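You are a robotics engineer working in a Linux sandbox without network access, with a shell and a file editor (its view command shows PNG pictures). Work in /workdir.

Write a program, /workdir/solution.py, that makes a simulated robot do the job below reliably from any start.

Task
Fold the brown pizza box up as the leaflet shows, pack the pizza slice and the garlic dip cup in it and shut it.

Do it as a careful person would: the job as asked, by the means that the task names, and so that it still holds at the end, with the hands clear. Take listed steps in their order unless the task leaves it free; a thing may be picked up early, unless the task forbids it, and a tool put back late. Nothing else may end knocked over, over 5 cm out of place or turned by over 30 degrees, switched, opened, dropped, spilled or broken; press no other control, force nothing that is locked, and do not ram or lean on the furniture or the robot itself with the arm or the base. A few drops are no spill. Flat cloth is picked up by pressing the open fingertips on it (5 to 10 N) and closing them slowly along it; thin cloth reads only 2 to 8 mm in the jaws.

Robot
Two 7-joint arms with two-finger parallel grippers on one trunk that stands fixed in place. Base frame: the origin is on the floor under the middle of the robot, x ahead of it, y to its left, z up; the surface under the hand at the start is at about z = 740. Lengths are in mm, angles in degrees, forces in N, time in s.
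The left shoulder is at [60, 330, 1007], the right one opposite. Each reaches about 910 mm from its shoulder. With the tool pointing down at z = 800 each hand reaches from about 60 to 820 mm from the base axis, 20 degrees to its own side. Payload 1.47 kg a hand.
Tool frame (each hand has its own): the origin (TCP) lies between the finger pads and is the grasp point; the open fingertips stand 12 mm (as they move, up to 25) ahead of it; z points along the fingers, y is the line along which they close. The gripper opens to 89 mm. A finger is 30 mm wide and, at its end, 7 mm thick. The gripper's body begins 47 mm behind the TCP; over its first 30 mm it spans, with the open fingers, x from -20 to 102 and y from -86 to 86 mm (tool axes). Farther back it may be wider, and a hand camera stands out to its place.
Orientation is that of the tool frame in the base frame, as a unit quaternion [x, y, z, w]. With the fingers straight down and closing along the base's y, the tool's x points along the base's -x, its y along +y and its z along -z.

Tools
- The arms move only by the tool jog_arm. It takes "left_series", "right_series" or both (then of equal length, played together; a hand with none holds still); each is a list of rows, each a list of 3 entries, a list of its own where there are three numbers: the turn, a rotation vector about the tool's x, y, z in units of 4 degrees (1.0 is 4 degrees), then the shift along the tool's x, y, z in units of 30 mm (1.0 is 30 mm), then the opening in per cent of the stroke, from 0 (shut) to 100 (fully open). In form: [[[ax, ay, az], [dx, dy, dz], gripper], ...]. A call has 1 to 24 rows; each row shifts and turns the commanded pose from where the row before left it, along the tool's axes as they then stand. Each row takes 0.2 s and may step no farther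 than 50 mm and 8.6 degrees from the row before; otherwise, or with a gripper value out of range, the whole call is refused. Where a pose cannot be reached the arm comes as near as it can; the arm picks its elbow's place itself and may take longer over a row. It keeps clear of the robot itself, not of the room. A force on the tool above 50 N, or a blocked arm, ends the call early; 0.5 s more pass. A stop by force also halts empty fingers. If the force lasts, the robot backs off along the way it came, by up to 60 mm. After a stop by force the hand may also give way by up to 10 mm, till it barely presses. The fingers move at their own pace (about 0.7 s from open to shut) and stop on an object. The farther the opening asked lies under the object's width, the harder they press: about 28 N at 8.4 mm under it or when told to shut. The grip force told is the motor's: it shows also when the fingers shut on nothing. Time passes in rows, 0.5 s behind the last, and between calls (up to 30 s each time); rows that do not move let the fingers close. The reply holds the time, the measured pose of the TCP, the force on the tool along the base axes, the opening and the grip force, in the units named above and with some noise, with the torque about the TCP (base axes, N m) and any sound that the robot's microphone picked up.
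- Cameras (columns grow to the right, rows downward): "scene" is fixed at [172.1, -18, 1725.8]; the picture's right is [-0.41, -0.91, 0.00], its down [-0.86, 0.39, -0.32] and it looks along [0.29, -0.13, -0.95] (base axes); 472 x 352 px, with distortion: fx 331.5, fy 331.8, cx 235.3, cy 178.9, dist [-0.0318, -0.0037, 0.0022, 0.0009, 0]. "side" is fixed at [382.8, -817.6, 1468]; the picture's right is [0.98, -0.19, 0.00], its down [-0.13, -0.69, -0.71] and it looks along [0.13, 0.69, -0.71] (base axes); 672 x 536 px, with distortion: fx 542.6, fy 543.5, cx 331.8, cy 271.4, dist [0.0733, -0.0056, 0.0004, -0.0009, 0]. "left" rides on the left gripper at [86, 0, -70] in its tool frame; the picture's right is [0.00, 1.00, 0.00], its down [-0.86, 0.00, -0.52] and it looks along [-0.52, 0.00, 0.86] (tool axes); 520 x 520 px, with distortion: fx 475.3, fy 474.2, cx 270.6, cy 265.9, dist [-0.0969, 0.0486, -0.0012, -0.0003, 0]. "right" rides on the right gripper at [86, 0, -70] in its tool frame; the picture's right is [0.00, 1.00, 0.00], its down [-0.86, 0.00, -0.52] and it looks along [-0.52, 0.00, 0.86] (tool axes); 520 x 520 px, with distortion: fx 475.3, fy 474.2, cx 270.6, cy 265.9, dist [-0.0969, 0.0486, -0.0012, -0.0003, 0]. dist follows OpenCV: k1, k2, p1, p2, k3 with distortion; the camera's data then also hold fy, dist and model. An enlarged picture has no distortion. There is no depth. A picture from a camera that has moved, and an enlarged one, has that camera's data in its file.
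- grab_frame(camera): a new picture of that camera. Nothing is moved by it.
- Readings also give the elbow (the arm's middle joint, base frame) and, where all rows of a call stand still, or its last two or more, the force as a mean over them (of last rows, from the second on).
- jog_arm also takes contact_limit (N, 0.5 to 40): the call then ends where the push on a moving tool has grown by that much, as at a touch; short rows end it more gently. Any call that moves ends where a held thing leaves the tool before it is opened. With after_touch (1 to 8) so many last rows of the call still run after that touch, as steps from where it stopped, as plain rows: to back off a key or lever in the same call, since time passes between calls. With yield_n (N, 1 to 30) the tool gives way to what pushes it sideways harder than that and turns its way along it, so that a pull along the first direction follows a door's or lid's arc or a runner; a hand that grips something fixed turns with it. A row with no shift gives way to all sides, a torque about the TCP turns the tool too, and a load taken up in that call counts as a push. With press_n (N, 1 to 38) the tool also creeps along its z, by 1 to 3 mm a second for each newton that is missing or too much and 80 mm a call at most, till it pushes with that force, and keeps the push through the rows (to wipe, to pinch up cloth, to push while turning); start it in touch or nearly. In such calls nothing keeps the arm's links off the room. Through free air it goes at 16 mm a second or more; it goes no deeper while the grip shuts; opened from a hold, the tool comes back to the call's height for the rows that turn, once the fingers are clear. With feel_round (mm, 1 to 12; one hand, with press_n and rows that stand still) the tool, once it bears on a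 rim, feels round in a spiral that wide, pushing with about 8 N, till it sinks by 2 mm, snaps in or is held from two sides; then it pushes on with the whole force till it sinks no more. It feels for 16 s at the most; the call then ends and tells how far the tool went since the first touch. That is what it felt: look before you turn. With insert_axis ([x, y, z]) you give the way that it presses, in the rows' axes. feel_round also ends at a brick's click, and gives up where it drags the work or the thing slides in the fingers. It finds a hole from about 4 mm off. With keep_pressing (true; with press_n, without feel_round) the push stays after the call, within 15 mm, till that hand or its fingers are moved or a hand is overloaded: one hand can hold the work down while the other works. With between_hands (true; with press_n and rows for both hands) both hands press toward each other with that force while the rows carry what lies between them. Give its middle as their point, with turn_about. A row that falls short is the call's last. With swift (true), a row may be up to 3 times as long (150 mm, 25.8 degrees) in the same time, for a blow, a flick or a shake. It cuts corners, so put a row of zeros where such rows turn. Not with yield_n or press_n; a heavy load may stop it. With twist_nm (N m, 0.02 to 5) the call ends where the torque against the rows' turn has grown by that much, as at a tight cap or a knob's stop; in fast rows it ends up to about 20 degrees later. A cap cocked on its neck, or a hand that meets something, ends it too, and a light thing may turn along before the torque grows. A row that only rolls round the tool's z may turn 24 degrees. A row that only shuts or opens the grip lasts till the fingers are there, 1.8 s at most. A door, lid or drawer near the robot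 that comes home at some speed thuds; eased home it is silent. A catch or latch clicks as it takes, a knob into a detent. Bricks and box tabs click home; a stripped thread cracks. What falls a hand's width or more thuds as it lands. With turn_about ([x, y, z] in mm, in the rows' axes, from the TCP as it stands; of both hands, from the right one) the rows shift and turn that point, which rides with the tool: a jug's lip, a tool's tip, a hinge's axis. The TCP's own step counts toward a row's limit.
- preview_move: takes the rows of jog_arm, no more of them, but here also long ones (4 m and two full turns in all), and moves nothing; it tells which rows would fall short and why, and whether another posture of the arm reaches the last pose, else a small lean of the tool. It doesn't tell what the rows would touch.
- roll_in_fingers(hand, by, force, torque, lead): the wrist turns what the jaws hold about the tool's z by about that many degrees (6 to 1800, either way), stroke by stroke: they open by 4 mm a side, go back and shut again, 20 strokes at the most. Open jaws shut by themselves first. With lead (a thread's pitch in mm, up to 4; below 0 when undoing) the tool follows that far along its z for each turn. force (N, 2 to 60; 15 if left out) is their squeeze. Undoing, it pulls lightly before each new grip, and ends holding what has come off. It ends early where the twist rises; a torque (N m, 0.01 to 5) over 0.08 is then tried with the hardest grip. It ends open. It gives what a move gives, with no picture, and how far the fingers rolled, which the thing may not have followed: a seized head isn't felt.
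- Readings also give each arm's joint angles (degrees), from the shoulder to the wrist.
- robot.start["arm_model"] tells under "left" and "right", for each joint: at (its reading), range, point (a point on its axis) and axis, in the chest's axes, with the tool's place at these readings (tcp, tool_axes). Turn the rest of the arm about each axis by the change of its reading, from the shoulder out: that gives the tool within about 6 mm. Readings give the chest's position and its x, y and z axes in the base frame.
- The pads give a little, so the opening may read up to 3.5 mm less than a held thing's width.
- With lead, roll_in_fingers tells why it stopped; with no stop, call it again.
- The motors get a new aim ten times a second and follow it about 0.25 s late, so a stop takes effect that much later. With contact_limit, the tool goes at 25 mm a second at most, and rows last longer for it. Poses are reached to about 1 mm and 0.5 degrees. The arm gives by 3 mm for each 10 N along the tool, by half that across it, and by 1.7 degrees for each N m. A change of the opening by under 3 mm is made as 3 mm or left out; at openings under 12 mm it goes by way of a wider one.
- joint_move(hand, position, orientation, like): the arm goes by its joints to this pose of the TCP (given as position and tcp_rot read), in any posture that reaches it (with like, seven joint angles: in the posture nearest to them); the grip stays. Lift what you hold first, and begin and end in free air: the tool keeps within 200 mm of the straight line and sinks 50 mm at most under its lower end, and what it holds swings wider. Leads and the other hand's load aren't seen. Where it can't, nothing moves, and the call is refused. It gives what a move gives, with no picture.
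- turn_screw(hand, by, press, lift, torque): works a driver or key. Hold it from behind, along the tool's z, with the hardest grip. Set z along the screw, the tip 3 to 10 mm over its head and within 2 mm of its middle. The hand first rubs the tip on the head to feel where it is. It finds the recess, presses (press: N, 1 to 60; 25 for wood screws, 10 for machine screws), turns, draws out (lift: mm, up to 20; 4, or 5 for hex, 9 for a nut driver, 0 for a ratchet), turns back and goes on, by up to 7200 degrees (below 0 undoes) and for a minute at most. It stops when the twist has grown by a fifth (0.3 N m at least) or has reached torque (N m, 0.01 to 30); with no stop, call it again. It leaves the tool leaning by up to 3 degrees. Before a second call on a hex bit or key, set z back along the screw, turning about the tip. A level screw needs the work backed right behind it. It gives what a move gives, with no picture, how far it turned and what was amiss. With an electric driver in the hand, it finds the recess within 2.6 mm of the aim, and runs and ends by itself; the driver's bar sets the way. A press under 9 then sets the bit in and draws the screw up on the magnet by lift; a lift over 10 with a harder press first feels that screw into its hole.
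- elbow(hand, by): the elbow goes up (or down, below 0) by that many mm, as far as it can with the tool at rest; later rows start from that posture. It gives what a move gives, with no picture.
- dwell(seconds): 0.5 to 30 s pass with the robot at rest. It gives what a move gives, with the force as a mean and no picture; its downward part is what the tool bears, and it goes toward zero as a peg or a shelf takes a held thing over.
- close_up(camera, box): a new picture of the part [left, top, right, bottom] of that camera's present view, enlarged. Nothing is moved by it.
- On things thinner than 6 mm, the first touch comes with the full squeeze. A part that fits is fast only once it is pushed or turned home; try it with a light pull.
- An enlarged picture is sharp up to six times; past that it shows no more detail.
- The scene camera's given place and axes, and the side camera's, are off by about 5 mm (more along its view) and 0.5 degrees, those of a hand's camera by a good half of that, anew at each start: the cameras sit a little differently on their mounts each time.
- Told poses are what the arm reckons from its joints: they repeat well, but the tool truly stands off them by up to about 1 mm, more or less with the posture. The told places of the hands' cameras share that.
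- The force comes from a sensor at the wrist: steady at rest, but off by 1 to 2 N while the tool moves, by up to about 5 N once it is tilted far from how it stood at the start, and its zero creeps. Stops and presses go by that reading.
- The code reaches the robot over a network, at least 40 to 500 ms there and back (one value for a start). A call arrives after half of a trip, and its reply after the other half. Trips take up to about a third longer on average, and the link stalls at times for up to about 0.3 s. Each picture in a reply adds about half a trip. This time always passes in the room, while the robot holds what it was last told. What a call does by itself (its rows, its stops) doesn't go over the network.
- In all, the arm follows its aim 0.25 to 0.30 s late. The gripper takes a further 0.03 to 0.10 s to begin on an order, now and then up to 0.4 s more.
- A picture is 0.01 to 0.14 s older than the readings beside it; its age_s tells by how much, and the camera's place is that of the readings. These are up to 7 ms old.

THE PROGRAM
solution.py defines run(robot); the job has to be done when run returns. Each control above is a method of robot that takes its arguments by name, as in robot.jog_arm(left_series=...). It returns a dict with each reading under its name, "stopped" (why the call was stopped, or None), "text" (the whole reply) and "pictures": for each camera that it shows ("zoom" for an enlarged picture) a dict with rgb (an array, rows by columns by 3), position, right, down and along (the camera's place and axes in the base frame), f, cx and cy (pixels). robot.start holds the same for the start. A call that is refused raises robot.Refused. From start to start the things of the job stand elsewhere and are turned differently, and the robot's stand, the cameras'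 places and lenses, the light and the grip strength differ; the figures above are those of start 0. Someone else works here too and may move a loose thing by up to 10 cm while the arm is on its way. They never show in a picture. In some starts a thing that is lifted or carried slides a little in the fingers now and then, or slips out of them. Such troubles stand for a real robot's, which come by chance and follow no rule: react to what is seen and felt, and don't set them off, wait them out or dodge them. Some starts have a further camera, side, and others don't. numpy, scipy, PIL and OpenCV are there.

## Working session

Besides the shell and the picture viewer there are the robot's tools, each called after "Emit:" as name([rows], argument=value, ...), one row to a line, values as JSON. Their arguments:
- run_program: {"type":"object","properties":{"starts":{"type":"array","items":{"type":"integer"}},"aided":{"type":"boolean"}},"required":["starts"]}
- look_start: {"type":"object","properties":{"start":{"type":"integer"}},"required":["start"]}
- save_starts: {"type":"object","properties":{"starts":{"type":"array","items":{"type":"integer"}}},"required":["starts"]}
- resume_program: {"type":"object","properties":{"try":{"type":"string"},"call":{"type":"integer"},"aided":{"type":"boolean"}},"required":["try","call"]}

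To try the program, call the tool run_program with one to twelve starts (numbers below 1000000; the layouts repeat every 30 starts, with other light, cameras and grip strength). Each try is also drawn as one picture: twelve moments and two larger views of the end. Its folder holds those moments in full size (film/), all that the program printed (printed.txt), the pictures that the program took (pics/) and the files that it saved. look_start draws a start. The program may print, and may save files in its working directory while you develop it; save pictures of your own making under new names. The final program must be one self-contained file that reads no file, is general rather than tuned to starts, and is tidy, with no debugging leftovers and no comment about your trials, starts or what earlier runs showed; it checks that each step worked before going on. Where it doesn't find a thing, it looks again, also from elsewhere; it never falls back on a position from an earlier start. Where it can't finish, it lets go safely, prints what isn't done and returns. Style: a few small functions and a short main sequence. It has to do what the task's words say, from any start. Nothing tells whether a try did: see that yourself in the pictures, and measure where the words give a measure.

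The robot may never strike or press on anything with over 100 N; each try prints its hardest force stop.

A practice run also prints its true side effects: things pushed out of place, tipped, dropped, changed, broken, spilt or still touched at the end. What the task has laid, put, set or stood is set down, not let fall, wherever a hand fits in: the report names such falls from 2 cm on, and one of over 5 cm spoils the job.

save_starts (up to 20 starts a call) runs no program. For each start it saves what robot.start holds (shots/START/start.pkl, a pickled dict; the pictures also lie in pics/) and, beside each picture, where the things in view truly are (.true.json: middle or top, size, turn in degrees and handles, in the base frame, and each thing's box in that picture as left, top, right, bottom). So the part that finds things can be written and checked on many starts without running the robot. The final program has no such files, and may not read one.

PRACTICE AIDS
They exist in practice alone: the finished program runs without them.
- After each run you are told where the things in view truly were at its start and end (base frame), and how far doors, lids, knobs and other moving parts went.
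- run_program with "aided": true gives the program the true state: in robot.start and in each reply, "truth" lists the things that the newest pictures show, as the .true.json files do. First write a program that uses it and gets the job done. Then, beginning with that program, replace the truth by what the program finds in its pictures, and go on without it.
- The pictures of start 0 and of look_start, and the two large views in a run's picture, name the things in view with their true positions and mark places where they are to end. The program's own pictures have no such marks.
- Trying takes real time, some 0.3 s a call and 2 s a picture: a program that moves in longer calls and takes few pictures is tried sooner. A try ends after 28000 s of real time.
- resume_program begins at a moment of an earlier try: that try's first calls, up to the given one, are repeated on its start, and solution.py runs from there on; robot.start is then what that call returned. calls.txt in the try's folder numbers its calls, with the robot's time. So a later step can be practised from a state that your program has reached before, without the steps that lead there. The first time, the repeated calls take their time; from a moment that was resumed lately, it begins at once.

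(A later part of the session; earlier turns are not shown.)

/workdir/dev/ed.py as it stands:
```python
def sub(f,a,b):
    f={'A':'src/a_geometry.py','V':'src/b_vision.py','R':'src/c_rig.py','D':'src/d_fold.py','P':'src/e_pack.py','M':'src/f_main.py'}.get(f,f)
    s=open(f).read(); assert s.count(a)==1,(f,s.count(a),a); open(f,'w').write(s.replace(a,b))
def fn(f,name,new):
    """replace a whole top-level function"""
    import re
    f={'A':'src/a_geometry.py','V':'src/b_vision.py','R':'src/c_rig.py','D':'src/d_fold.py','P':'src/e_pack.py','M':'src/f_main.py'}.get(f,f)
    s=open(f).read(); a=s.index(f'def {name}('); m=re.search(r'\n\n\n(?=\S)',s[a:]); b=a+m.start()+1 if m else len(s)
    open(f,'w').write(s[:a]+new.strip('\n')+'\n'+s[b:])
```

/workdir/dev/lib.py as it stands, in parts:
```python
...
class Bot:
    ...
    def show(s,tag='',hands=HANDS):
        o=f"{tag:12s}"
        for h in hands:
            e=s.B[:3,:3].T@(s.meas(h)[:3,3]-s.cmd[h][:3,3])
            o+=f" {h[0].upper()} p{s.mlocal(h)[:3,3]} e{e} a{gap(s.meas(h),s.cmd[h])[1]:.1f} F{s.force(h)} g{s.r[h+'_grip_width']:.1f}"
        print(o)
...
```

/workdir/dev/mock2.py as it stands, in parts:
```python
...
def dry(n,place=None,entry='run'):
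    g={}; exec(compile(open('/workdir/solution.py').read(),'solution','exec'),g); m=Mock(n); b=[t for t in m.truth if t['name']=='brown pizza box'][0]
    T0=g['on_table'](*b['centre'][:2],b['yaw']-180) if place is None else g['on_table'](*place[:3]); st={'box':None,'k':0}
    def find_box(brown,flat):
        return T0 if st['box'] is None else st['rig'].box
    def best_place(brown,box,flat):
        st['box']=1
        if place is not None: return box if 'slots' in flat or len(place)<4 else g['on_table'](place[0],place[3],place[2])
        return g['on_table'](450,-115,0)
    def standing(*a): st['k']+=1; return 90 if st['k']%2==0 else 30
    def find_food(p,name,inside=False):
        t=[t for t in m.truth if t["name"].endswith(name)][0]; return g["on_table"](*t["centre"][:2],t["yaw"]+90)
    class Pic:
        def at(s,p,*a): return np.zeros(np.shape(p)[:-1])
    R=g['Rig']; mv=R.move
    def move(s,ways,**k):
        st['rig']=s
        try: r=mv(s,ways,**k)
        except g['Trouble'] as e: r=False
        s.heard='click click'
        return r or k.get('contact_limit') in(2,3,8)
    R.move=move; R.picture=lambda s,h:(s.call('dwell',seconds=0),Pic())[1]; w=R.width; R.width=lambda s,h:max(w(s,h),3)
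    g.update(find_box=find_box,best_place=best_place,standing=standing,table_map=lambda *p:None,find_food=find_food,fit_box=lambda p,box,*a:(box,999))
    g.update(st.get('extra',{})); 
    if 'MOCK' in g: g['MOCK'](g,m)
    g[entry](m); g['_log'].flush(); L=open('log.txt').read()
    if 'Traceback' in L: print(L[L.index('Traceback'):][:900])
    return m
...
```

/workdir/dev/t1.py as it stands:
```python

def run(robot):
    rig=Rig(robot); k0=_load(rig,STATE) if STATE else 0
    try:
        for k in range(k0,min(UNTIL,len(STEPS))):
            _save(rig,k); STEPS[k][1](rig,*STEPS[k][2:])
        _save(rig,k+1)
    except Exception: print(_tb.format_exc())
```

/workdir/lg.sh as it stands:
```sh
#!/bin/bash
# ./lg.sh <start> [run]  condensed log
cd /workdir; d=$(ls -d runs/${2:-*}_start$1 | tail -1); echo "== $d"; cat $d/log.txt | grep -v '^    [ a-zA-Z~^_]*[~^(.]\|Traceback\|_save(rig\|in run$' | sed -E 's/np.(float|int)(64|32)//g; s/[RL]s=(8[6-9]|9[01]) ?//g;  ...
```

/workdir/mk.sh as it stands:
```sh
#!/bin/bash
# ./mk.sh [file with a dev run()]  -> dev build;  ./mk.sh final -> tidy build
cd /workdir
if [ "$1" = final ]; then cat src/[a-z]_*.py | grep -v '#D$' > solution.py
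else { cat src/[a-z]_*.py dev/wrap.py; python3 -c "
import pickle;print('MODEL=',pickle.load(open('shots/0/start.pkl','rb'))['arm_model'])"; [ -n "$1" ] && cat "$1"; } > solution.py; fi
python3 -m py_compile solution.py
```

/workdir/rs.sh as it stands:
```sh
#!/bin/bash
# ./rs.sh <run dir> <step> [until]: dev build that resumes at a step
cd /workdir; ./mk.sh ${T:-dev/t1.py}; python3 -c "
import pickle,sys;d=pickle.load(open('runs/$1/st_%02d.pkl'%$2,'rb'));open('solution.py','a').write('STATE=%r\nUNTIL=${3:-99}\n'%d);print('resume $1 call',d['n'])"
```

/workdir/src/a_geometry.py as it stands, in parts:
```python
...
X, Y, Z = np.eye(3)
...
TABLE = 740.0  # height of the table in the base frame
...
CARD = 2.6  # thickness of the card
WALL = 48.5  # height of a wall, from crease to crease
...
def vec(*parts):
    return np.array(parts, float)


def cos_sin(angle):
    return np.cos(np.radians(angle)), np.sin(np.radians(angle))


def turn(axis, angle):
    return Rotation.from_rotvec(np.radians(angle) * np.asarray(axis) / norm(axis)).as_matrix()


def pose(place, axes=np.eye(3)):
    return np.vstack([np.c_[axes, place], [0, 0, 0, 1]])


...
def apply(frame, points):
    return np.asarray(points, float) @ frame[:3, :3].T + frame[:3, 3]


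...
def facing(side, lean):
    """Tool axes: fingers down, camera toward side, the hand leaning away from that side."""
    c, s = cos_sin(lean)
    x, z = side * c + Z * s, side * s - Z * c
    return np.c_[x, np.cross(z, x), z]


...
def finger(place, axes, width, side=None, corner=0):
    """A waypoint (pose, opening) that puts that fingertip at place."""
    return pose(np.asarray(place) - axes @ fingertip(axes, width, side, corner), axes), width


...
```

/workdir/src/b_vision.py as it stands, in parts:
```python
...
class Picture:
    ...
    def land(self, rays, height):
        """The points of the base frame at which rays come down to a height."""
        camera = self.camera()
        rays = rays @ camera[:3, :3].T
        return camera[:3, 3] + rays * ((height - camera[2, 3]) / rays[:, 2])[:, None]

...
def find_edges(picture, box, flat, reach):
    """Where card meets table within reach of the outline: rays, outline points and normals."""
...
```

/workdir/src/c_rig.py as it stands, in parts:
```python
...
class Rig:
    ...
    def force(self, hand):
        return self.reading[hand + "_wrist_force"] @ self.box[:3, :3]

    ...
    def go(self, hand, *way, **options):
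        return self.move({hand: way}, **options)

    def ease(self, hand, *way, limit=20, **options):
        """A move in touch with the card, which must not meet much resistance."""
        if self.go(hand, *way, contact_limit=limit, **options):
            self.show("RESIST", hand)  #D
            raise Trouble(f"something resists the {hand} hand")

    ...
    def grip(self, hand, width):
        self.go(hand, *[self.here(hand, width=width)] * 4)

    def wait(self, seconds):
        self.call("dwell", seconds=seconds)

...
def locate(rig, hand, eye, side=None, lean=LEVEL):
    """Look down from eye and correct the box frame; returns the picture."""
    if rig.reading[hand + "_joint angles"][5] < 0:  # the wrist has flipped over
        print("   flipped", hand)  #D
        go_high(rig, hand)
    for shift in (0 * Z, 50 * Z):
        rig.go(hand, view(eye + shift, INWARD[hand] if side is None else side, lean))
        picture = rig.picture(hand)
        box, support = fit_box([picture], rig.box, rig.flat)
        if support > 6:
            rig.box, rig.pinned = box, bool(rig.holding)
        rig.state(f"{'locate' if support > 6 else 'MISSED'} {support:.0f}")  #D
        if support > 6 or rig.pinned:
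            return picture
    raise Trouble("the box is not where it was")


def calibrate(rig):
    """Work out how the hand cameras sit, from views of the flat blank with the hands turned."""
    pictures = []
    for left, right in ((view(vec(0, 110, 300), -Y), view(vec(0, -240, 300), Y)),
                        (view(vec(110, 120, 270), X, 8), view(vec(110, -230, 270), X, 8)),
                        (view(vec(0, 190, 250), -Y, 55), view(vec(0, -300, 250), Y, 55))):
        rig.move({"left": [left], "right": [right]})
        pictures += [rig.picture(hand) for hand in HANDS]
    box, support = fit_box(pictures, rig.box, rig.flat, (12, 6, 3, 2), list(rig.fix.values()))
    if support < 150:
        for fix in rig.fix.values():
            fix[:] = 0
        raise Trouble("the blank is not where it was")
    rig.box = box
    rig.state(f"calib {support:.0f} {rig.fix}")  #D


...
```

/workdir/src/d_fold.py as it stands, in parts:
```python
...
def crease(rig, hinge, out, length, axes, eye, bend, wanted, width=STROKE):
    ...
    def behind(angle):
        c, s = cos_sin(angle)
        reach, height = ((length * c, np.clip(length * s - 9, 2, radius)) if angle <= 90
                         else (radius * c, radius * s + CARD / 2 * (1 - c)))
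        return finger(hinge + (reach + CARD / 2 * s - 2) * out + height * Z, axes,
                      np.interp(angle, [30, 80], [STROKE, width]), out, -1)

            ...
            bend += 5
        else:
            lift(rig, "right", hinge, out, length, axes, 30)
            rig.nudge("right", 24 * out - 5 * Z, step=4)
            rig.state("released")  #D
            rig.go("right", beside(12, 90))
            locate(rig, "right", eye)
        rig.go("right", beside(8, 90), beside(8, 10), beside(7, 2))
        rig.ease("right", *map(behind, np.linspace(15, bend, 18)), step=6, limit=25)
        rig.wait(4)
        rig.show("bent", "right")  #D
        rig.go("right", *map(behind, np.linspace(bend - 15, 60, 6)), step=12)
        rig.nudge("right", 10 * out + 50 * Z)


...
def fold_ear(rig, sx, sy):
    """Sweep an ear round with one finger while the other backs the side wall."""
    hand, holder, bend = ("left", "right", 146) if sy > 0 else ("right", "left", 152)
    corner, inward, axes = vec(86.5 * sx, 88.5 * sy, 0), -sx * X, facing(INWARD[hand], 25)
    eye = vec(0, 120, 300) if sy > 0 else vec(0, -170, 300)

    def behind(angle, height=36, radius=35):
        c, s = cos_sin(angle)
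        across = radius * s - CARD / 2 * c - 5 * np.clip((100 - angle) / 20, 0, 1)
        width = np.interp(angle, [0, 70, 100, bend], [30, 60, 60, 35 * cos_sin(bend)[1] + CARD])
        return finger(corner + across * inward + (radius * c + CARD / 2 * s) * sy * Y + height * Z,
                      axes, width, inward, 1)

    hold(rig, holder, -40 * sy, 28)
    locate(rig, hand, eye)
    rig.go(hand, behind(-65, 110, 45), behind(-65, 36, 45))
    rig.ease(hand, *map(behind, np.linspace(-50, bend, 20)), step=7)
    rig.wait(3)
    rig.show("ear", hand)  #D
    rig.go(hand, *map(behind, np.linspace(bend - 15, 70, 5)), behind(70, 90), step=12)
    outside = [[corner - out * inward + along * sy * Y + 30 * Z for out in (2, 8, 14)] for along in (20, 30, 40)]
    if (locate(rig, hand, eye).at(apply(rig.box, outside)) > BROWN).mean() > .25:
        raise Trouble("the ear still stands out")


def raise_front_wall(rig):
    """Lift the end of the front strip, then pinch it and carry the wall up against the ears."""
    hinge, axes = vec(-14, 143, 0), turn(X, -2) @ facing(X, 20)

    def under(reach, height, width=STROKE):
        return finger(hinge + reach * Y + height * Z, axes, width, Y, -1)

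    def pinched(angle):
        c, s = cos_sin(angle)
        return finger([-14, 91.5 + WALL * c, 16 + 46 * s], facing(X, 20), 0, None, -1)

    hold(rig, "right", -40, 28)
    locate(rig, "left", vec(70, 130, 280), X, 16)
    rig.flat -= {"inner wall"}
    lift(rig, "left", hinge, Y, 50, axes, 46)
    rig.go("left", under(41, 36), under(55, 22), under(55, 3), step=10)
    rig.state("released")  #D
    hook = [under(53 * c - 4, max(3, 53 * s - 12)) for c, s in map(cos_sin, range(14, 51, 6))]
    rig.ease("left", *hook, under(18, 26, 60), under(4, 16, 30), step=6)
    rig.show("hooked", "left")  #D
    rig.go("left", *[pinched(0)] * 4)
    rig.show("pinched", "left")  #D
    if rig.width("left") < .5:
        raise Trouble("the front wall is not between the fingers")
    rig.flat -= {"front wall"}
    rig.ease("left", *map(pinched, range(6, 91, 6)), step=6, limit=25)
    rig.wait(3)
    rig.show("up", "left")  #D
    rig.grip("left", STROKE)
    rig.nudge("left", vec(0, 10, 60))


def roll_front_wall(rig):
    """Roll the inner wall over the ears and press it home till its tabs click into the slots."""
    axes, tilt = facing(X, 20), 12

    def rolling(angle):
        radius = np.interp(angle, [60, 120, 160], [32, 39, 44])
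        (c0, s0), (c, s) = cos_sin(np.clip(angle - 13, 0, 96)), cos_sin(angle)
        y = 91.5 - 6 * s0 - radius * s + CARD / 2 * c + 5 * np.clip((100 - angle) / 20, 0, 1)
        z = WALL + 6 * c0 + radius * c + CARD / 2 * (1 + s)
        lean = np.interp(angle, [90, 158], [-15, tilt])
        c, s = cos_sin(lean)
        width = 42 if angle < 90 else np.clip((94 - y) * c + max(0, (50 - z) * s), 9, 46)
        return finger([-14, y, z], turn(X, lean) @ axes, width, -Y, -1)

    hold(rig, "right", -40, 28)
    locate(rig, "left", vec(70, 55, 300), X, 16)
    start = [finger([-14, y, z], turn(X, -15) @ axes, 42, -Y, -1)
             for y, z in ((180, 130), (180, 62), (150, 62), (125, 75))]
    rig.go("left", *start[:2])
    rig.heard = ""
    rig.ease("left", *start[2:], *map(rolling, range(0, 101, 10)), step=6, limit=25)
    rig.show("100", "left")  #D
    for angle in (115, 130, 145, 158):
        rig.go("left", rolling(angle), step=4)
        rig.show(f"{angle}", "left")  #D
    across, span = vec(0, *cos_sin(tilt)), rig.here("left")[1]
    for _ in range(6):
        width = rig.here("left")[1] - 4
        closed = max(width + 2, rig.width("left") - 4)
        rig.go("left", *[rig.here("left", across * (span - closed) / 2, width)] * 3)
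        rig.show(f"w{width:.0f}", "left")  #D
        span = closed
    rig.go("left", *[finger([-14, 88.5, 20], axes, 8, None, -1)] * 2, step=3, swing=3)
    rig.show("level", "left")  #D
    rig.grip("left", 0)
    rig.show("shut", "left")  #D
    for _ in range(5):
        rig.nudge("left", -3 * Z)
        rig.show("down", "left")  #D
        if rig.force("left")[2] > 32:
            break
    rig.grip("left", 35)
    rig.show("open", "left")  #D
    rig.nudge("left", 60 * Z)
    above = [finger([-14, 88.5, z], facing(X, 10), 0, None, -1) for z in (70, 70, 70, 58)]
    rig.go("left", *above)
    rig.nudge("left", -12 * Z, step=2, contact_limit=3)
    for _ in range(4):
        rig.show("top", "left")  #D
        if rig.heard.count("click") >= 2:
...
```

Emit:
resume_program(try="042_start13", call=144, aided=true)

```text
start 13: the program ran to its end; ended at 307 s after 35 calls; force stops 0; side effects: lunch box is still touched; picture: runs/043_start13/film.png
truly, at the start (base frame, mm): brown pizza box middle [369.0, -182.0, 741.0], turned -178.0 degrees; pizza slice middle [493.0, 158.0, 750.0], turned 92.0 degrees; brown pizza box inside top [369.0, -183.0, 743.0], turned -178.0 degrees; garlic dip cup middle [434.0, 63.0, 752.0], turned -105.0 degrees; pizza box leaflet middle [728.0, -173.0, 873.0], turned -72.0 degrees; brown pizza box left back ear middle [484.0, -293.0, 741.0], turned to 0.0 degrees (shut 90.0, open 0.0); brown pizza box inner wall middle [363.0, -12.0, 741.0], turned to 0.0 degrees (shut 90.0, open 0.0); brown pizza box wall top middle [364.0, -39.0, 741.0], turned to -0.0 degrees (shut 90.0, open 0.0); brown pizza box left front ear middle [475.0, -60.0, 741.0], turned to -0.0 degrees (shut 90.0, open 0.0); brown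 pizza box left side middle [480.0, -178.0, 741.0], turned to 0.0 degrees (shut 90.0, open 0.0); brown pizza box left lid wing middle [478.0, -407.0, 741.0], turned to 0.0 degrees (shut 90.0, open 0.0); brown pizza box front wall middle [365.0, -66.0, 741.0], turned to -0.0 degrees (shut 90.0, open 0.0); brown pizza box back wall middle [373.0, -297.0, 741.0], turned to -0.0 degrees (shut 90.0, open 0.0); brown pizza box lid middle [377.0, -408.0, 741.0], turned to 0.0 degrees (shut 90.0, open 0.0); brown pizza box right front ear middle [254.0, -68.0, 741.0], turned to -0.0 degrees (shut 90.0, open 0.0); brown pizza box lid flap middle [381.0, -514.0, 741.0], turned to 0.0 degrees (shut 90.0, open 0.0)
truly, at the end (base frame, mm): brown pizza box middle [406.0, -202.0, 741.0], turned -179.0 degrees; pizza slice middle [493.0, 158.0, 750.0], turned 92.0 degrees; brown pizza box inside top [406.0, -204.0, 743.0], turned -179.0 degrees; garlic dip cup middle [434.0, 63.0, 752.0], turned -105.0 degrees; brown pizza box back wall middle [408.0, -318.0, 742.0], turned to 0.3 degrees (shut 90.0, open 0.0); brown pizza box inner wall middle [404.0, -102.0, 795.0], turned to 71.8 degrees (shut 90.0, open 0.0); brown pizza box right side middle [319.0, -204.0, 766.0], turned to 90.2 degrees (shut 90.0, open 0.0); brown pizza box left side middle [494.0, -201.0, 766.0], turned to 87.2 degrees (shut 90.0, open 0.0); brown pizza box wall top middle [404.0, -81.0, 783.0], turned to 33.4 degrees (shut 90.0, open 0.0); brown pizza box right back ear middle [306.0, -314.0, 765.0], turned to -35.2 degrees (shut 90.0, open 0.0); brown pizza box left back ear middle [506.0, -313.0, 765.0], turned to -23.2 degrees (shut 90.0, open 0.0); brown pizza box front wall middle [404.0, -96.0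, 761.0], turned to 52.0 degrees (shut 90.0, open 0.0); brown pizza box right front ear middle [347.0, -114.0, 765.0], turned to 87.5 degrees (shut 90.0, open 0.0); brown pizza box left front ear middle [463.0, -110.0, 767.0], turned to 85.2 degrees (shut 90.0, open 0.0); brown pizza box lid middle [410.0, -428.0, 742.0], turned to -0.3 degrees (shut 90.0, open 0.0); brown pizza box right lid wing middle [309.0, -433.0, 742.0], turned to 0.1 degrees (shut 90.0, open 0.0)
truly, parts that move: brown pizza box left back ear turns from 90 (shut) to 0 (open) degrees: 0 at the start, -51.6 to 0.1 on the way, -23.2 at the end; brown pizza box inner wall turns from 90 (shut) to 0 (open) degrees: 0 at the start, 0 to 124.8 on the way, 71.8 at the end; brown pizza box wall top turns from 90 (shut) to 0 (open) degrees: -0 at the start, -0 to 59.8 on the way, 33.4 at the end; brown pizza box left front ear turns from 90 (shut) to 0 (open) degrees: -0 at the start, -51.6 to 144.5 on the way, 85.2 at the end; brown pizza box left side turns from 90 (shut) to 0 (open) degrees: 0 at the start, 0 to 152.8 on the way, 87.2 at the end; brown pizza box left lid wing turns from 90 (shut) to 0 (open) degrees: 0 at the start, 0 to 0.2 on the way, 0.1 at the end; brown pizza box front wall turns from 90 (shut) to 0 (open) degrees: -0 at the start, -0.1 to 91 on the way, 52 at the end; brown pizza box back wall turns from 90 (shut) to 0 (open) degrees: -0 at the start, -0 to 0.5 on the way, 0.3 at the end
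```

```bash
cd /workdir; ./lg.sh 13
```

```text
== runs/043_start13
STEP 7 inner wall #144 t=255 at [403.6 -200.8] 1
locate 20 #146 t=256 box[2. -0.3] yaw-0.2 | Ls=84 Rfe=84 Lfe=82 fw=46 wt=9 iw=16 
100 L p[-7.2 76. 69.6] e[0.8 -0. 1.9] F[-0.1 2.4 5.3] g44.7 | Rs=85 Ls=83 Rfe=98 Lfe=95 fw=91 wt=31 iw=71 
115 L p[-6.9 73.7 61.8] e[1.1 -0.6 2.3] F[0.8 0.7 4.4] g44.7 | Rs=85 Ls=83 Rfe=95 fw=91 wt=31 iw=87 
130 L p[-9.2 72. 55.2] F[0.5 0.2 3.3] g40.3 | Rs=85 Ls=84 fw=91 wt=27 iw=102 
145 L p[-8.5 74.1 46.3] e[-0.3 -1.5 1.] F[-0.5 -0.1 3.9] g38.4 | Rs=85 Ls=85 fw=89 wt=27 iw=113 
158 L p[-8.8 75.4 42.8] e[-0.5 -3.3 2.7] F[0.6 -3.9 4.8] g36.3 | fw=90 wt=30 iw=117 
w30 L p[-8.7 77.6 39.8] e[-0.5 -1.9 -0.5] F[-0.3 -2.7 1.7] g32.3 | fw=90 wt=31 iw=123 
w26 L p[-8.8 79.4 37.4] e[-0.5 -2.1 -3.3] F[1. -5.5 0.9] g29.2 | fw=90 wt=35 iw=125 
w22 L p[-9.1 82.5 36.6] e[-0.9 -0.5 -4.4] F[0.8 -5.4 0.9] g24.4 | fw=90 wt=45 iw=123 
w18 L p[-8.8 84.9 38.6] e[-0.5 -0.4 -2.9] F[0. -2.8 0.9] g19.1 | fw=90 wt=52 iw=122 
w14 L p[-8.4 86.4 40.1] e[-0.2 -1.1 -1.8] F[0. -3.5 0.5] g15.5 | fw=91 wt=58 iw=121 
w10 L p[-8.3 86.8 40.8] e[-0.1 -2.7 -1.6] F[0.7 -6.4 0.5] g15.1 | fw=91 wt=59 iw=120 
level L p[-8.2 88.8 45.1] e[0.2 0.3 -3.4] F[-1.7 -1.7 0.] g9.7 | fw=90 wt=59 iw=120 
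shut L p[-7.8 88.9 45.4] e[0.6 0.4 -3.1] F[-3.2 0.3 -0.8] g9.2 | fw=90 wt=59 iw=120 
down L p[-7.7 88.8 45.5] e[0.7 0.3 0.] F[-4. 4.2 0.3] g9.2 | fw=90 wt=59 iw=120 
down L p[-7.7 88.8 45.5] e[0.7 0.3 3.] F[-5. 6.3 4.7] g9.2 | fw=90 wt=59 iw=120 
down L p[-7.7 88.8 45.4] e[0.7 0.3 5.9] F[-5.4 8.4 9.4] g9.2 | fw=90 wt=60 iw=120 
down L p[-7.6 88.7 45.3] e[0.8 0.2 8.8] F[-7.1 11.1 14.8] g9.2 | fw=90 wt=60 iw=120 
down L p[-7.6 88.6 45.3] e[0.8 0.1 11.8] F[-8.8 12.2 19.8] g9.2 | fw=90 wt=60 iw=120 
open L p[-7.6 88.5 45.9] e[0.8 0. 12.4] F[0.7 -1.4 2.2] g35.3 | fw=89 wt=48 iw=109 
top L p[-3. 87.7 79.8] F[-0.2 0.4 1.1] g0.0 | fw=52 wt=36 iw=84 
top L p[-3.1 87.8 79.3] e[-0.1 0.1 2.] F[-0.8 -0.8 3.3] g0.0 | fw=51 wt=36 iw=84 
top L p[-3.1 87.4 78.2] e[-0.1 -0.3 3.4] F[-1. -0.3 5.9] g0.0 | fw=52 wt=36 iw=85 
top L p[-3. 86.1 76.7] e[0.1 -1.6 4.4] F[-1.6 -0.7 7.6] g0.0 | fw=53 wt=36 iw=86 
 line 772, in roll_front_wall
<run_path>.Trouble: the tabs do not click in
```

```bash
cd /workdir; python3 - <<'E'
import sys;sys.path.insert(0,'dev')
from ed import *
s=open('src/d_fold.py').read(); a=s.index('    rig.go("left", *[finger([-14, 88.5, 20]'); b=s.index('    rig.grip("left", 35)'); open('src/d_fold.py','w').write(s[:a]+s[b:])
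sub('D','''radius = np.interp(angle, [60, 120, 160], [32, 39, 44])''','''radius = np.interp(angle, [50, 80, 115, 135, 160], [32, 14, 14, 36, 44])''')
sub('D','''CARD / 2 * (1 + s)
''','''CARD / 2 * (1 + s) - np.interp(angle, [70, 90, 115, 135], [0, 6, 6, 0])
''')
sub('D','''map(rolling, range(0, 101, 10)), step=6, limit=25)
    rig.show("100", "left")  #D
    for angle in (115, 130, 145, 158):''','''map(rolling, range(0, 51, 10)), step=6, limit=25)
    rig.show("50", "left")  #D
    for angle in (65, 80, 90, 100, 115, 125, 135, 145, 158):''')
E
./rs.sh 042_start13 7 8
```

```text
resume 042_start13 call 144
```

Emit:
resume_program(try="042_start13", call=144, aided=true)

```text
start 13: the program ran to its end; ended at 305 s after 33 calls; force stops 0; side effects: lunch box is still touched; picture: runs/044_start13/film.png
truly, at the start (base frame, mm): brown pizza box middle [369.0, -182.0, 741.0], turned -178.0 degrees; pizza slice middle [493.0, 158.0, 750.0], turned 92.0 degrees; brown pizza box inside top [369.0, -183.0, 743.0], turned -178.0 degrees; garlic dip cup middle [434.0, 63.0, 752.0], turned -105.0 degrees; pizza box leaflet middle [728.0, -173.0, 873.0], turned -72.0 degrees; brown pizza box left back ear middle [484.0, -293.0, 741.0], turned to 0.0 degrees (shut 90.0, open 0.0); brown pizza box inner wall middle [363.0, -12.0, 741.0], turned to 0.0 degrees (shut 90.0, open 0.0); brown pizza box wall top middle [364.0, -39.0, 741.0], turned to -0.0 degrees (shut 90.0, open 0.0); brown pizza box left front ear middle [475.0, -60.0, 741.0], turned to -0.0 degrees (shut 90.0, open 0.0); brown pizza box left side middle [480.0, -178.0, 741.0], turned to 0.0 degrees (shut 90.0, open 0.0); brown pizza box left lid wing middle [478.0, -407.0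, 741.0], turned to 0.0 degrees (shut 90.0, open 0.0); brown pizza box front wall middle [365.0, -66.0, 741.0], turned to -0.0 degrees (shut 90.0, open 0.0); brown pizza box back wall middle [373.0, -297.0, 741.0], turned to -0.0 degrees (shut 90.0, open 0.0); brown pizza box lid middle [377.0, -408.0, 741.0], turned to 0.0 degrees (shut 90.0, open 0.0); brown pizza box right front ear middle [254.0, -68.0, 741.0], turned to -0.0 degrees (shut 90.0, open 0.0); brown pizza box lid flap middle [381.0, -514.0, 741.0], turned to 0.0 degrees (shut 90.0, open 0.0)
truly, at the end (base frame, mm): brown pizza box middle [405.0, -203.0, 741.0], turned -179.0 degrees; pizza slice middle [493.0, 158.0, 750.0], turned 92.0 degrees; brown pizza box inside top [405.0, -205.0, 743.0], turned -179.0 degrees; garlic dip cup middle [434.0, 63.0, 752.0], turned -105.0 degrees; brown pizza box back wall middle [408.0, -319.0, 742.0], turned to 0.3 degrees (shut 90.0, open 0.0); brown pizza box right side middle [319.0, -205.0, 766.0], turned to 90.2 degrees (shut 90.0, open 0.0); brown pizza box inner wall middle [403.0, -94.0, 795.0], turned to 72.6 degrees (shut 90.0, open 0.0); brown pizza box left side middle [493.0, -201.0, 766.0], turned to 87.2 degrees (shut 90.0, open 0.0); brown pizza box right back ear middle [306.0, -316.0, 765.0], turned to -35.2 degrees (shut 90.0, open 0.0); brown pizza box left back ear middle [506.0, -314.0, 765.0], turned to -23.2 degrees (shut 90.0, open 0.0); brown pizza box wall top middle [402.0, -76.0, 778.0], turned to 28.4 degrees (shut 90.0, open 0.0); brown pizza box front wall middle [403.0, -94.0, 758.0], turned to 43.3 degrees (shut 90.0, open 0.0); brown pizza box right front ear middle [346.0, -115.0, 765.0], turned to 86.9 degrees (shut 90.0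, open 0.0); brown pizza box left front ear middle [462.0, -111.0, 767.0], turned to 83.7 degrees (shut 90.0, open 0.0); brown pizza box lid middle [410.0, -429.0, 742.0], turned to -0.3 degrees (shut 90.0, open 0.0); brown pizza box right lid wing middle [310.0, -435.0, 742.0], turned to 0.1 degrees (shut 90.0, open 0.0)
truly, parts that move: brown pizza box left back ear turns from 90 (shut) to 0 (open) degrees: 0 at the start, -23.2 to 0 on the way, -23.2 at the end; brown pizza box inner wall turns from 90 (shut) to 0 (open) degrees: 0 at the start, 0 to 123.9 on the way, 72.6 at the end; brown pizza box wall top turns from 90 (shut) to 0 (open) degrees: -0 at the start, -0 to 57.5 on the way, 28.4 at the end; brown pizza box left front ear turns from 90 (shut) to 0 (open) degrees: -0 at the start, -0 to 93.7 on the way, 83.7 at the end; brown pizza box left side turns from 90 (shut) to 0 (open) degrees: 0 at the start, 0 to 90.4 on the way, 87.2 at the end; brown pizza box left lid wing turns from 90 (shut) to 0 (open) degrees: 0 at the start, 0 to 0 on the way, 0 at the end; brown pizza box front wall turns from 90 (shut) to 0 (open) degrees: -0 at the start, -0 to 90.9 on the way, 43.3 at the end; brown pizza box back wall turns from 90 (shut) to 0 (open) degrees: -0 at the start, -0 to 0.3 on the way, 0.3 at the end
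```

```bash
cd /workdir; ./lg.sh 13
```

```text
== runs/044_start13
STEP 7 inner wall #144 t=255 at [403.6 -200.8] 1
locate 12 #146 t=256 box[-3.2 2.4] yaw-3.4 | Ls=84 Rfe=84 Lfe=82 fw=46 wt=9 iw=16 
50 L p[-8. 96. 97.1] e[0. -0.6 -0.2] F[-0.6 1. 3.1] g42.0 | Rs=85 Ls=83 fw=90 wt=17 iw=36 
65 L p[-7.9 97.4 87.6] e[0.2 -1.5 2.] F[0. -0.7 5.] g42.4 | Rs=85 Ls=83 fw=90 wt=21 iw=46 
80 L p[-7.6 102.4 76.8] e[0.4 -2.4 2.8] F[-1.1 -0.7 5.6] g42.4 | Rs=85 Ls=83 fw=83 wt=25 iw=72 
90 L p[-8.4 92.5 74.] e[0.1 1.6 2.2] F[-2.4 7.2 9.9] g19.5 | Rs=85 Ls=83 Rfe=97 Lfe=94 fw=91 wt=19 iw=95 
100 L p[-7.8 88.9 72.5] e[0.8 1. 3.4] F[-2.1 6. 9.3] g23.5 | Rs=85 Ls=83 Rfe=97 Lfe=94 fw=91 wt=22 iw=94 
115 L p[-8.2 86.8 66.9] F[0.6 -0.3 0.6] g23.9 | Rs=85 Ls=84 fw=89 wt=19 iw=110 
125 L p[-7.8 80.5 63.2] e[0.5 0.8 2.3] F[0.1 4.2 6.1] g30.9 | Rs=85 Ls=84 fw=91 wt=20 iw=108 
135 L p[-7.8 76.5 55.9] e[0.4 0.7 2.5] F[0.4 4.3 6.9] g37.6 | Rs=85 Ls=84 fw=91 wt=19 iw=112 
145 L p[-7.5 76. 52.6] e[0.7 -0.3 4.9] F[-1.2 5.2 10.9] g37.6 | Rs=85 Ls=85 fw=91 wt=22 iw=114 
158 L p[-7.4 76. 50.9] e[0.8 -2.7 10.5] F[-0.3 5.8 18.6] g36.8 | Rs=85 Ls=85 fw=91 wt=26 iw=116 
w30 L p[-7.4 78.4 49.5] e[0.9 -0.8 9.] F[-1.5 8.4 18.6] g32.8 | fw=91 wt=31 iw=117 
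w26 L p[-7.2 81.3 47.1] e[1. 0.1 6.2] F[-1.3 7.3 14.] g27.9 | fw=90 wt=34 iw=123 
w22 L p[-7.1 83. 46.5] e[1.1 -0.6 5.] F[-0.6 5.1 11.2] g24.8 | fw=90 wt=38 iw=124 
w18 L p[-7. 85.1 46.6] e[1.2 0. 4.8] F[0.2 4.8 9.5] g21.2 | fw=90 wt=45 iw=123 
w14 L p[-7. 87. 46.2] e[1.3 0.2 4.] F[0.8 6.1 10.1] g17.2 | fw=91 wt=53 iw=122 
w10 L p[-6.9 87.9 46.3] e[1.3 -0.9 3.7] F[1. 3.5 7.8] g15.1 | fw=91 wt=58 iw=122 
open L p[-7.5 87.9 47.] e[0.7 -1. 4.4] F[-1.4 -2.1 1.] g35.3 | fw=89 wt=46 iw=115 
top L p[-3.9 87.2 81.] F[0.8 0.1 1.1] g0.0 | Rfe=85 Lfe=84 fw=46 wt=32 iw=88 
top L p[-3.8 86.9 80.3] e[0.1 -0.3 1.8] F[-0.4 -0.4 3.9] g0.0 | Rfe=85 Lfe=85 fw=46 wt=32 iw=89 
top L p[-3.9 86.3 79.1] e[0. -0.9 3.1] F[-1.5 -0.6 5.9] g0.0 | fw=47 wt=32 iw=90 
top L p[-3.7 85.3 77.8] e[0.2 -1.9 4.3] F[-1.5 -1. 6.9] g0.0 | fw=47 wt=32 iw=92 
 line 763, in roll_front_wall
<run_path>.Trouble: the tabs do not click in
```

```bash
cd /workdir; python3 - <<'E'
import sys;sys.path.insert(0,'dev')
from ed import *
sub('D','''radius = np.interp(angle, [50, 80, 115, 135, 160], [32, 14, 14, 36, 44])''','''radius = np.interp(angle, [60, 120, 160], [32, 39, 44])''')
sub('D',''' - np.interp(angle, [70, 90, 115, 135], [0, 6, 6, 0])''','')
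sub('D','''map(rolling, range(0, 51, 10)), step=6, limit=25)
    rig.show("50", "left")  #D
    for angle in (65, 80, 90, 100, 115, 125, 135, 145, 158):''','''map(rolling, range(0, 101, 10)), step=6, limit=25)
    rig.show("100", "left")  #D
    for angle in (115, 130, 145, 158):''')
sub('D','''    def pinched(angle):
        c, s = cos_sin(angle)
        return finger([-14, 91.5 + WALL * c, 16 + 46 * s], facing(X, 20), 0, None, -1)
''','''    def pinched(angle, above=14, width=0):
        c, s = cos_sin(angle)
        return finger([-14, 91.5 + WALL * c, CARD / 2 + WALL * s + above], facing(X, 20), width, None, -1)
''')
sub('D','''    rig.wait(3)
    rig.show("up", "left")  #D
''','''    rig.show("up", "left")  #D
    rig.grip("left", 14)
    rig.ease("left", pinched(90, 1, 14), limit=8)
    rig.grip("left", 0)
    rig.show("deep", "left")  #D
    for a in (70, 50, 30, 12):  #D
        rig.ease("left", *[pinched(angle, 1) for angle in (a + 14, a + 7, a)], step=6, limit=25)  #D
        rig.show(f"{a}", "left")  #D
    rig.ease("left", *[pinched(angle, 1) for angle in range(18, 91, 6)], step=6, limit=25)
    rig.wait(3)
    rig.show("up", "left")  #D
''')
sub('D','''        rig.ease("right", *map(behind, np.linspace(15, bend, 18)), step=6, limit=25)
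        rig.wait(4)
''','''        rig.ease("right", *map(behind, range(15, min(bend, 136), 8)), step=6, limit=25)
        for angle in np.linspace(min(bend, 135), bend, 6)[1:]:
            rig.go("right", *[behind(angle)] * 2, step=3)
            rig.show(f" {angle:.0f}", "right")  #D
            if norm(rig.force("right")) > 24:
                break
        rig.wait(4)
''')
fn('V','fit_box','''
def fit_box(pictures, box, flat, reaches=(10, 4, 2), doubt=(20, 20, 5), fixes=()):
    """Lay the outline on the pictures; the mount errors named in fixes are worked out with it.

    doubt is how far off the given box frame may be: along X, along Y and about Z.
    Returns the box frame, and how many edge points fix it in its least certain direction.
    """
    start = box

    def gaps(guess):
        for fix, value in zip(fixes, guess[3:].reshape(-1, 6)):
            fix[:] = value
        back = inv(start @ pose([*guess[:2], 0], turn(Z, guess[2])))
        return np.concatenate([((apply(back, picture.land(rays, TABLE + points[:, 2])) - points) * normals).sum(1)
                               for picture, (rays, points, normals) in zip(pictures, edges)])

    def misfit(guess):
        gap = gaps(guess)
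        return np.r_[gap / (1 + (4 * gap / reach) ** 2) ** .25 / 2, guess / spread]

    spread = np.r_[doubt, np.tile([2, 2, 2, .2, .2, .2], len(fixes))]
    guess = np.concatenate([np.zeros(3), *fixes])
    for reach in reaches:
        edges = [find_edges(picture, box, flat, reach) for picture in pictures]
        guess = least_squares(misfit, guess, x_scale=spread).x
        box = start @ pose([*guess[:2], 0], turn(Z, guess[2]))
    agree = np.vstack([normals for _, _, normals in edges])[abs(gaps(guess)) < 1.5, :2]
    return box, np.linalg.eigvalsh(agree.T @ agree)[0]
''')
sub('R','''(12, 6, 3, 2), list(rig.fix.values()))''','''(12, 6, 3, 2), fixes=list(rig.fix.values()))''')
sub('R','''fit_box([picture], rig.box, rig.flat)''','''fit_box([picture], rig.box, rig.flat, doubt=(3, 3, .5) if rig.pinned else (20, 20, 5))''')
E
sed -i 's/fit_box=lambda p,box,\*a:/fit_box=lambda p,box,*a,**k:/' dev/mock2.py
./rs.sh 042_start13 6 8
```

```text
resume 042_start13 call 125
```

Emit:
resume_program(try="042_start13", call=125, aided=true)

```text
start 13: the program ran to its end; ended at 252 s after 19 calls; force stops 0; side effects: lunch box is still touched; lunch box inner is still touched; picture: runs/045_start13/film.png
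truly, at the start (base frame, mm): brown pizza box middle [369.0, -182.0, 741.0], turned -178.0 degrees; pizza slice middle [493.0, 158.0, 750.0], turned 92.0 degrees; brown pizza box inside top [369.0, -183.0, 743.0], turned -178.0 degrees; garlic dip cup middle [434.0, 63.0, 752.0], turned -105.0 degrees; pizza box leaflet middle [728.0, -173.0, 873.0], turned -72.0 degrees; brown pizza box left back ear middle [484.0, -293.0, 741.0], turned to 0.0 degrees (shut 90.0, open 0.0); brown pizza box inner wall middle [363.0, -12.0, 741.0], turned to 0.0 degrees (shut 90.0, open 0.0); brown pizza box wall top middle [364.0, -39.0, 741.0], turned to -0.0 degrees (shut 90.0, open 0.0); brown pizza box left front ear middle [475.0, -60.0, 741.0], turned to -0.0 degrees (shut 90.0, open 0.0); brown pizza box left side middle [480.0, -178.0, 741.0], turned to 0.0 degrees (shut 90.0, open 0.0); brown pizza box left lid wing middle [478.0, -407.0, 741.0], turned to 0.0 degrees (shut 90.0, open 0.0); brown pizza box front wall middle [365.0, -66.0, 741.0], turned to -0.0 degrees (shut 90.0, open 0.0); brown pizza box back wall middle [373.0, -297.0, 741.0], turned to -0.0 degrees (shut 90.0, open 0.0); brown pizza box lid middle [377.0, -408.0, 741.0], turned to 0.0 degrees (shut 90.0, open 0.0); brown pizza box right front ear middle [254.0, -68.0, 741.0], turned to -0.0 degrees (shut 90.0, open 0.0); brown pizza box lid flap middle [381.0, -514.0, 741.0], turned to 0.0 degrees (shut 90.0, open 0.0)
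truly, at the end (base frame, mm): brown pizza box middle [405.0, -203.0, 741.0], turned -179.0 degrees; pizza slice middle [493.0, 158.0, 750.0], turned 92.0 degrees; brown pizza box inside top [405.0, -205.0, 743.0], turned -179.0 degrees; garlic dip cup middle [434.0, 63.0, 752.0], turned -105.0 degrees; brown pizza box inner wall middle [402.0, -108.0, 818.0], turned to 16.1 degrees (shut 90.0, open 0.0); brown pizza box wall top middle [402.0, -102.0, 792.0], turned to 9.8 degrees (shut 90.0, open 0.0); brown pizza box front wall middle [402.0, -107.0, 765.0], turned to 78.5 degrees (shut 90.0, open 0.0); brown pizza box back wall middle [408.0, -319.0, 741.0], turned to 0.2 degrees (shut 90.0, open 0.0); brown pizza box right front ear middle [344.0, -116.0, 767.0], turned to 88.2 degrees (shut 90.0, open 0.0); brown pizza box left front ear middle [463.0, -112.0, 769.0], turned to 87.7 degrees (shut 90.0, open 0.0); brown pizza box right side middle [317.0, -205.0, 766.0], turned to 86.1 degrees (shut 90.0, open 0.0); brown pizza box left side middle [494.0, -201.0, 765.0], turned to 83.8 degrees (shut 90.0, open 0.0); brown pizza box left back ear middle [507.0, -314.0, 764.0], turned to -23.2 degrees (shut 90.0, open 0.0); brown pizza box right back ear middle [304.0, -316.0, 764.0], turned to -35.3 degrees (shut 90.0, open 0.0); brown pizza box lid middle [410.0, -429.0, 742.0], turned to -0.2 degrees (shut 90.0, open 0.0); brown pizza box right lid wing middle [310.0, -435.0, 742.0], turned to 0.1 degrees (shut 90.0, open 0.0)
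truly, parts that move: brown pizza box left back ear turns from 90 (shut) to 0 (open) degrees: 0 at the start, -51.6 to 0.1 on the way, -23.2 at the end; brown pizza box inner wall turns from 90 (shut) to 0 (open) degrees: 0 at the start, 0 to 58.1 on the way, 16.1 at the end; brown pizza box wall top turns from 90 (shut) to 0 (open) degrees: -0 at the start, -0 to 24.5 on the way, 9.8 at the end; brown pizza box left front ear turns from 90 (shut) to 0 (open) degrees: -0 at the start, -51.6 to 144.5 on the way, 87.7 at the end; brown pizza box left side turns from 90 (shut) to 0 (open) degrees: 0 at the start, 0 to 152.8 on the way, 83.8 at the end; brown pizza box left lid wing turns from 90 (shut) to 0 (open) degrees: 0 at the start, 0 to 0.2 on the way, 0.1 at the end; brown pizza box front wall turns from 90 (shut) to 0 (open) degrees: -0 at the start, -0.1 to 83.8 on the way, 78.5 at the end; brown pizza box back wall turns from 90 (shut) to 0 (open) degrees: -0 at the start, -0 to 0.8 on the way, 0.2 at the end
```

```bash
cd /workdir; ./lg.sh 13 | sed -E 's/[RL](s|fe)=8. ?//g'; ./rs.sh 042_start0 6 8
```

```text
== runs/045_start13
STEP 6 front wall #125 t=220 at [403.5 -200.8] 1
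locate 73 #127 t=223 box[1.9 -0.6] yaw-0.2 | 
 lift z0=-0.2 at=-2.9 F0=[-0.4 0. 0.3] F=[-0.9 12.7 2.3]
 z=7.6 F=[0.8 10.5 0.3] fw=1 wt=4 iw=3 
 z=16.2 F=[-0.4 12.7 1.7] fw=1 wt=8 iw=8 
 z=23.5 F=[-0.4 12.6 2.8] fw=1 wt=14 iw=13 
 z=30.9 F=[0.4 11.1 4.5] wt=18 iw=21 
 z=37.0 F=[-0.8 10.1 6.3] wt=20 iw=30 
released #139 t=241 box[1.9 -2.6] yaw-0.2 | wt=5 iw=10 
hooked L p[-7.2 133.9 45.8] e[1.1 0.9 1.] F[0.2 3.2 2.3] g30.9 | fw=5 wt=23 iw=54 
pinched L p[-7.3 141.9 44.2] e[0.9 1.9 0.9] F[-0.6 3.9 2.4] g2.7 | fw=7 wt=24 iw=58 
up L p[-7.7 93.4 91.3] e[0.5 1.9 -0.5] F[0.3 3. -6.5] g2.7 | fw=84 wt=4 iw=2 bw=1
RESIST L p[-8.5 92.3 84.1] F[-0.7 1.5 -0.3] g14.5 | fw=78 wt=10 iw=16 
 line 721, in raise_front_wall
 line 384, in ease
<run_path>.Trouble: something resists the left hand

resume 042_start0 call 176
```

Emit:
resume_program(try="042_start0", call=176, aided=true)

```text
start 0: the program ran to its end; ended at 333 s after 18 calls; force stops 0; side effects: lunch box is still touched; lunch box inner is still touched; picture: runs/046_start0/film.png
truly, at the start (base frame, mm): brown pizza box middle [490.0, -152.0, 741.0], turned 144.0 degrees; pizza slice middle [671.0, 59.0, 750.0], turned -93.0 degrees; brown pizza box inside top [489.0, -154.0, 743.0], turned 144.0 degrees; garlic dip cup middle [447.0, 171.0, 752.0], turned -176.0 degrees; brown pizza box back wall middle [423.0, -246.0, 741.0], turned to -0.0 degrees (shut 90.0, open 0.0); brown pizza box right front ear middle [469.0, 8.0, 741.0], turned to -0.0 degrees (shut 90.0, open 0.0); brown pizza box right back ear middle [333.0, -181.0, 741.0], turned to 0.0 degrees (shut 90.0, open 0.0); brown pizza box right side middle [400.0, -88.0, 741.0], turned to 0.0 degrees (shut 90.0, open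 0.0); brown pizza box left back ear middle [513.0, -310.0, 741.0], turned to 0.0 degrees (shut 90.0, open 0.0); brown pizza box left side middle [580.0, -217.0, 741.0], turned to 0.0 degrees (shut 90.0, open 0.0); brown pizza box lid middle [359.0, -336.0, 741.0], turned to 0.0 degrees (shut 90.0, open 0.0); brown pizza box front wall middle [558.0, -58.0, 741.0], turned to -0.0 degrees (shut 90.0, open 0.0); brown pizza box right lid wing middle [275.0, -280.0, 741.0], turned to 0.0 degrees (shut 90.0, open 0.0); brown pizza box inner wall middle [589.0, -14.0, 741.0], turned to 0.0 degrees (shut 90.0, open 0.0); brown pizza box wall top middle [574.0, -36.0, 741.0], turned to -0.0 degrees (shut 90.0, open 0.0); brown pizza box left lid wing middle [438.0, -397.0, 741.0], turned to 0.0 degrees (shut 90.0, open 0.0)
truly, at the end (base frame, mm): brown pizza box middle [473.0, -165.0, 741.0], turned 179.0 degrees; pizza slice middle [671.0, 59.0, 750.0], turned -93.0 degrees; brown pizza box inside top [473.0, -166.0, 743.0], turned 179.0 degrees; garlic dip cup middle [447.0, 171.0, 752.0], turned -176.0 degrees; brown pizza box inner wall middle [474.0, -69.0, 818.0], turned to 8.9 degrees (shut 90.0, open 0.0); brown pizza box wall top middle [475.0, -62.0, 792.0], turned to 20.7 degrees (shut 90.0, open 0.0); brown pizza box front wall middle [475.0, -67.0, 765.0], turned to 76.4 degrees (shut 90.0, open 0.0); brown pizza box back wall middle [471.0, -280.0, 742.0], turned to 0.4 degrees (shut 90.0, open 0.0); brown pizza box right front ear middle [415.0, -74.0, 768.0], turned to 87.6 degrees (shut 90.0, open 0.0); brown pizza box left front ear middle [535.0, -76.0, 769.0], turned to 86.9 degrees (shut 90.0, open 0.0); brown pizza box right side middle [384.0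, -163.0, 766.0], turned to 84.7 degrees (shut 90.0, open 0.0); brown pizza box left side middle [563.0, -166.0, 765.0], turned to 82.0 degrees (shut 90.0, open 0.0); brown pizza box left back ear middle [567.0, -281.0, 764.0], turned to -13.6 degrees (shut 90.0, open 0.0); brown pizza box right back ear middle [368.0, -274.0, 764.0], turned to -31.6 degrees (shut 90.0, open 0.0); brown pizza box lid middle [469.0, -391.0, 742.0], turned to -0.4 degrees (shut 90.0, open 0.0); brown pizza box right lid wing middle [368.0, -392.0, 742.0], turned to 0.2 degrees (shut 90.0, open 0.0)
truly, parts that move: brown pizza box back wall turns from 90 (shut) to 0 (open) degrees: -0 at the start, -0.1 to 0.4 on the way, 0.4 at the end; brown pizza box right front ear turns from 90 (shut) to 0 (open) degrees: -0 at the start, -62.8 to 144.3 on the way, 87.6 at the end; brown pizza box right back ear turns from 90 (shut) to 0 (open) degrees: 0 at the start, -62.7 to 0.1 on the way, -31.6 at the end; brown pizza box right side turns from 90 (shut) to 0 (open) degrees: 0 at the start, 0 to 156 on the way, 84.7 at the end; brown pizza box left back ear turns from 90 (shut) to 0 (open) degrees: 0 at the start, -32.6 to 0.2 on the way, -13.6 at the end; brown pizza box left side turns from 90 (shut) to 0 (open) degrees: 0 at the start, 0 to 148 on the way, 82 at the end; brown pizza box lid turns from 90 (shut) to 0 (open) degrees: 0 at the start, -0.4 to 0.1 on the way, -0.4 at the end; brown pizza box front wall turns from 90 (shut) to 0 (open) degrees: -0 at the start, -0.1 to 84.5 on the way, 76.4 at the end
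```

```bash
cd /workdir; ./lg.sh 0 | sed -E 's/[RL](s|fe)=8. ?//g'
```

```text
== runs/046_start0
STEP 6 front wall #176 t=300 at [472.3 -162.3] -1
locate 86 #178 t=304 box[0.1 0.3] yaw0.1 | 
 lift z0=0.4 at=-1.2 F0=[0.2 0.2 0.2] F=[-0.4 12.7 3.9]
 z=7.5 F=[-0.1 11. 0.2] fw=1 wt=3 iw=3 
 z=15.7 F=[-1.5 12. 1.3] fw=1 wt=8 iw=8 
 z=23.5 F=[0.2 12.8 3.] fw=2 wt=12 iw=12 
 z=30.0 F=[1.2 11.2 3.1] fw=2 wt=19 iw=15 
 z=36.0 F=[-0.5 10.5 5.1] wt=27 iw=19 
released #189 t=321 box[0.1 -1.7] yaw0.1 | wt=8 iw=4 
hooked L p[-7.3 133.7 46.1] e[1.1 0.7 1.3] F[1.1 3.1 1.6] g30.4 | fw=6 wt=37 iw=39 
pinched L p[-7. 141.6 44.1] e[1.2 1.6 0.8] F[-0.1 3.8 2.5] g2.8 | fw=5 wt=43 iw=42 
up L p[-7.9 93.8 89.2] e[0.3 2.3 -2.6] F[0.6 3.3 -5.7] g2.8 | fw=84 wt=8 iw=-2 
RESIST L p[-8.1 92.7 87.] F[0.3 1.5 -0.2] g14.0 | fw=77 wt=21 iw=9 
 line 721, in raise_front_wall
 line 384, in ease
<run_path>.Trouble: something resists the left hand
```

```bash
cd /workdir; python3 - <<'E'
import sys;sys.path.insert(0,'dev')
from ed import *
sub('D','''hinge, axes = vec(-14, 143, 0)''','''hinge, axes = vec(-10, 143, 0)''')
sub('D','''def pinched(angle, above=14, width=0):
        c, s = cos_sin(angle)
        return finger([-14, 91.5 + WALL * c, CARD''','''def pinched(angle, above=22, width=0):
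        c, s = cos_sin(angle)
        return finger([-10, 91.5 + WALL * c - width / 2, CARD''')
sub('D','under(18, 26, 60), under(4, 16, 30), step=6)','under(18, 31, 60), under(4, 26, 30), step=6, limit=25)')
sub('D','''    rig.grip("left", 14)
    rig.ease("left", pinched(90, 1, 14), limit=8)
    rig.grip("left", 0)
''','''    rig.go("left", *[pinched(90, 22, 16)] * 3)
    rig.show("open", "left")  #D
    rig.ease("left", pinched(90, 1, 16), limit=25)
    rig.show("low", "left")  #D
    rig.go("left", *[pinched(90, 1)] * 4)
''')
E
./rs.sh 042_start13 6 8
```

```text
resume 042_start13 call 125
```

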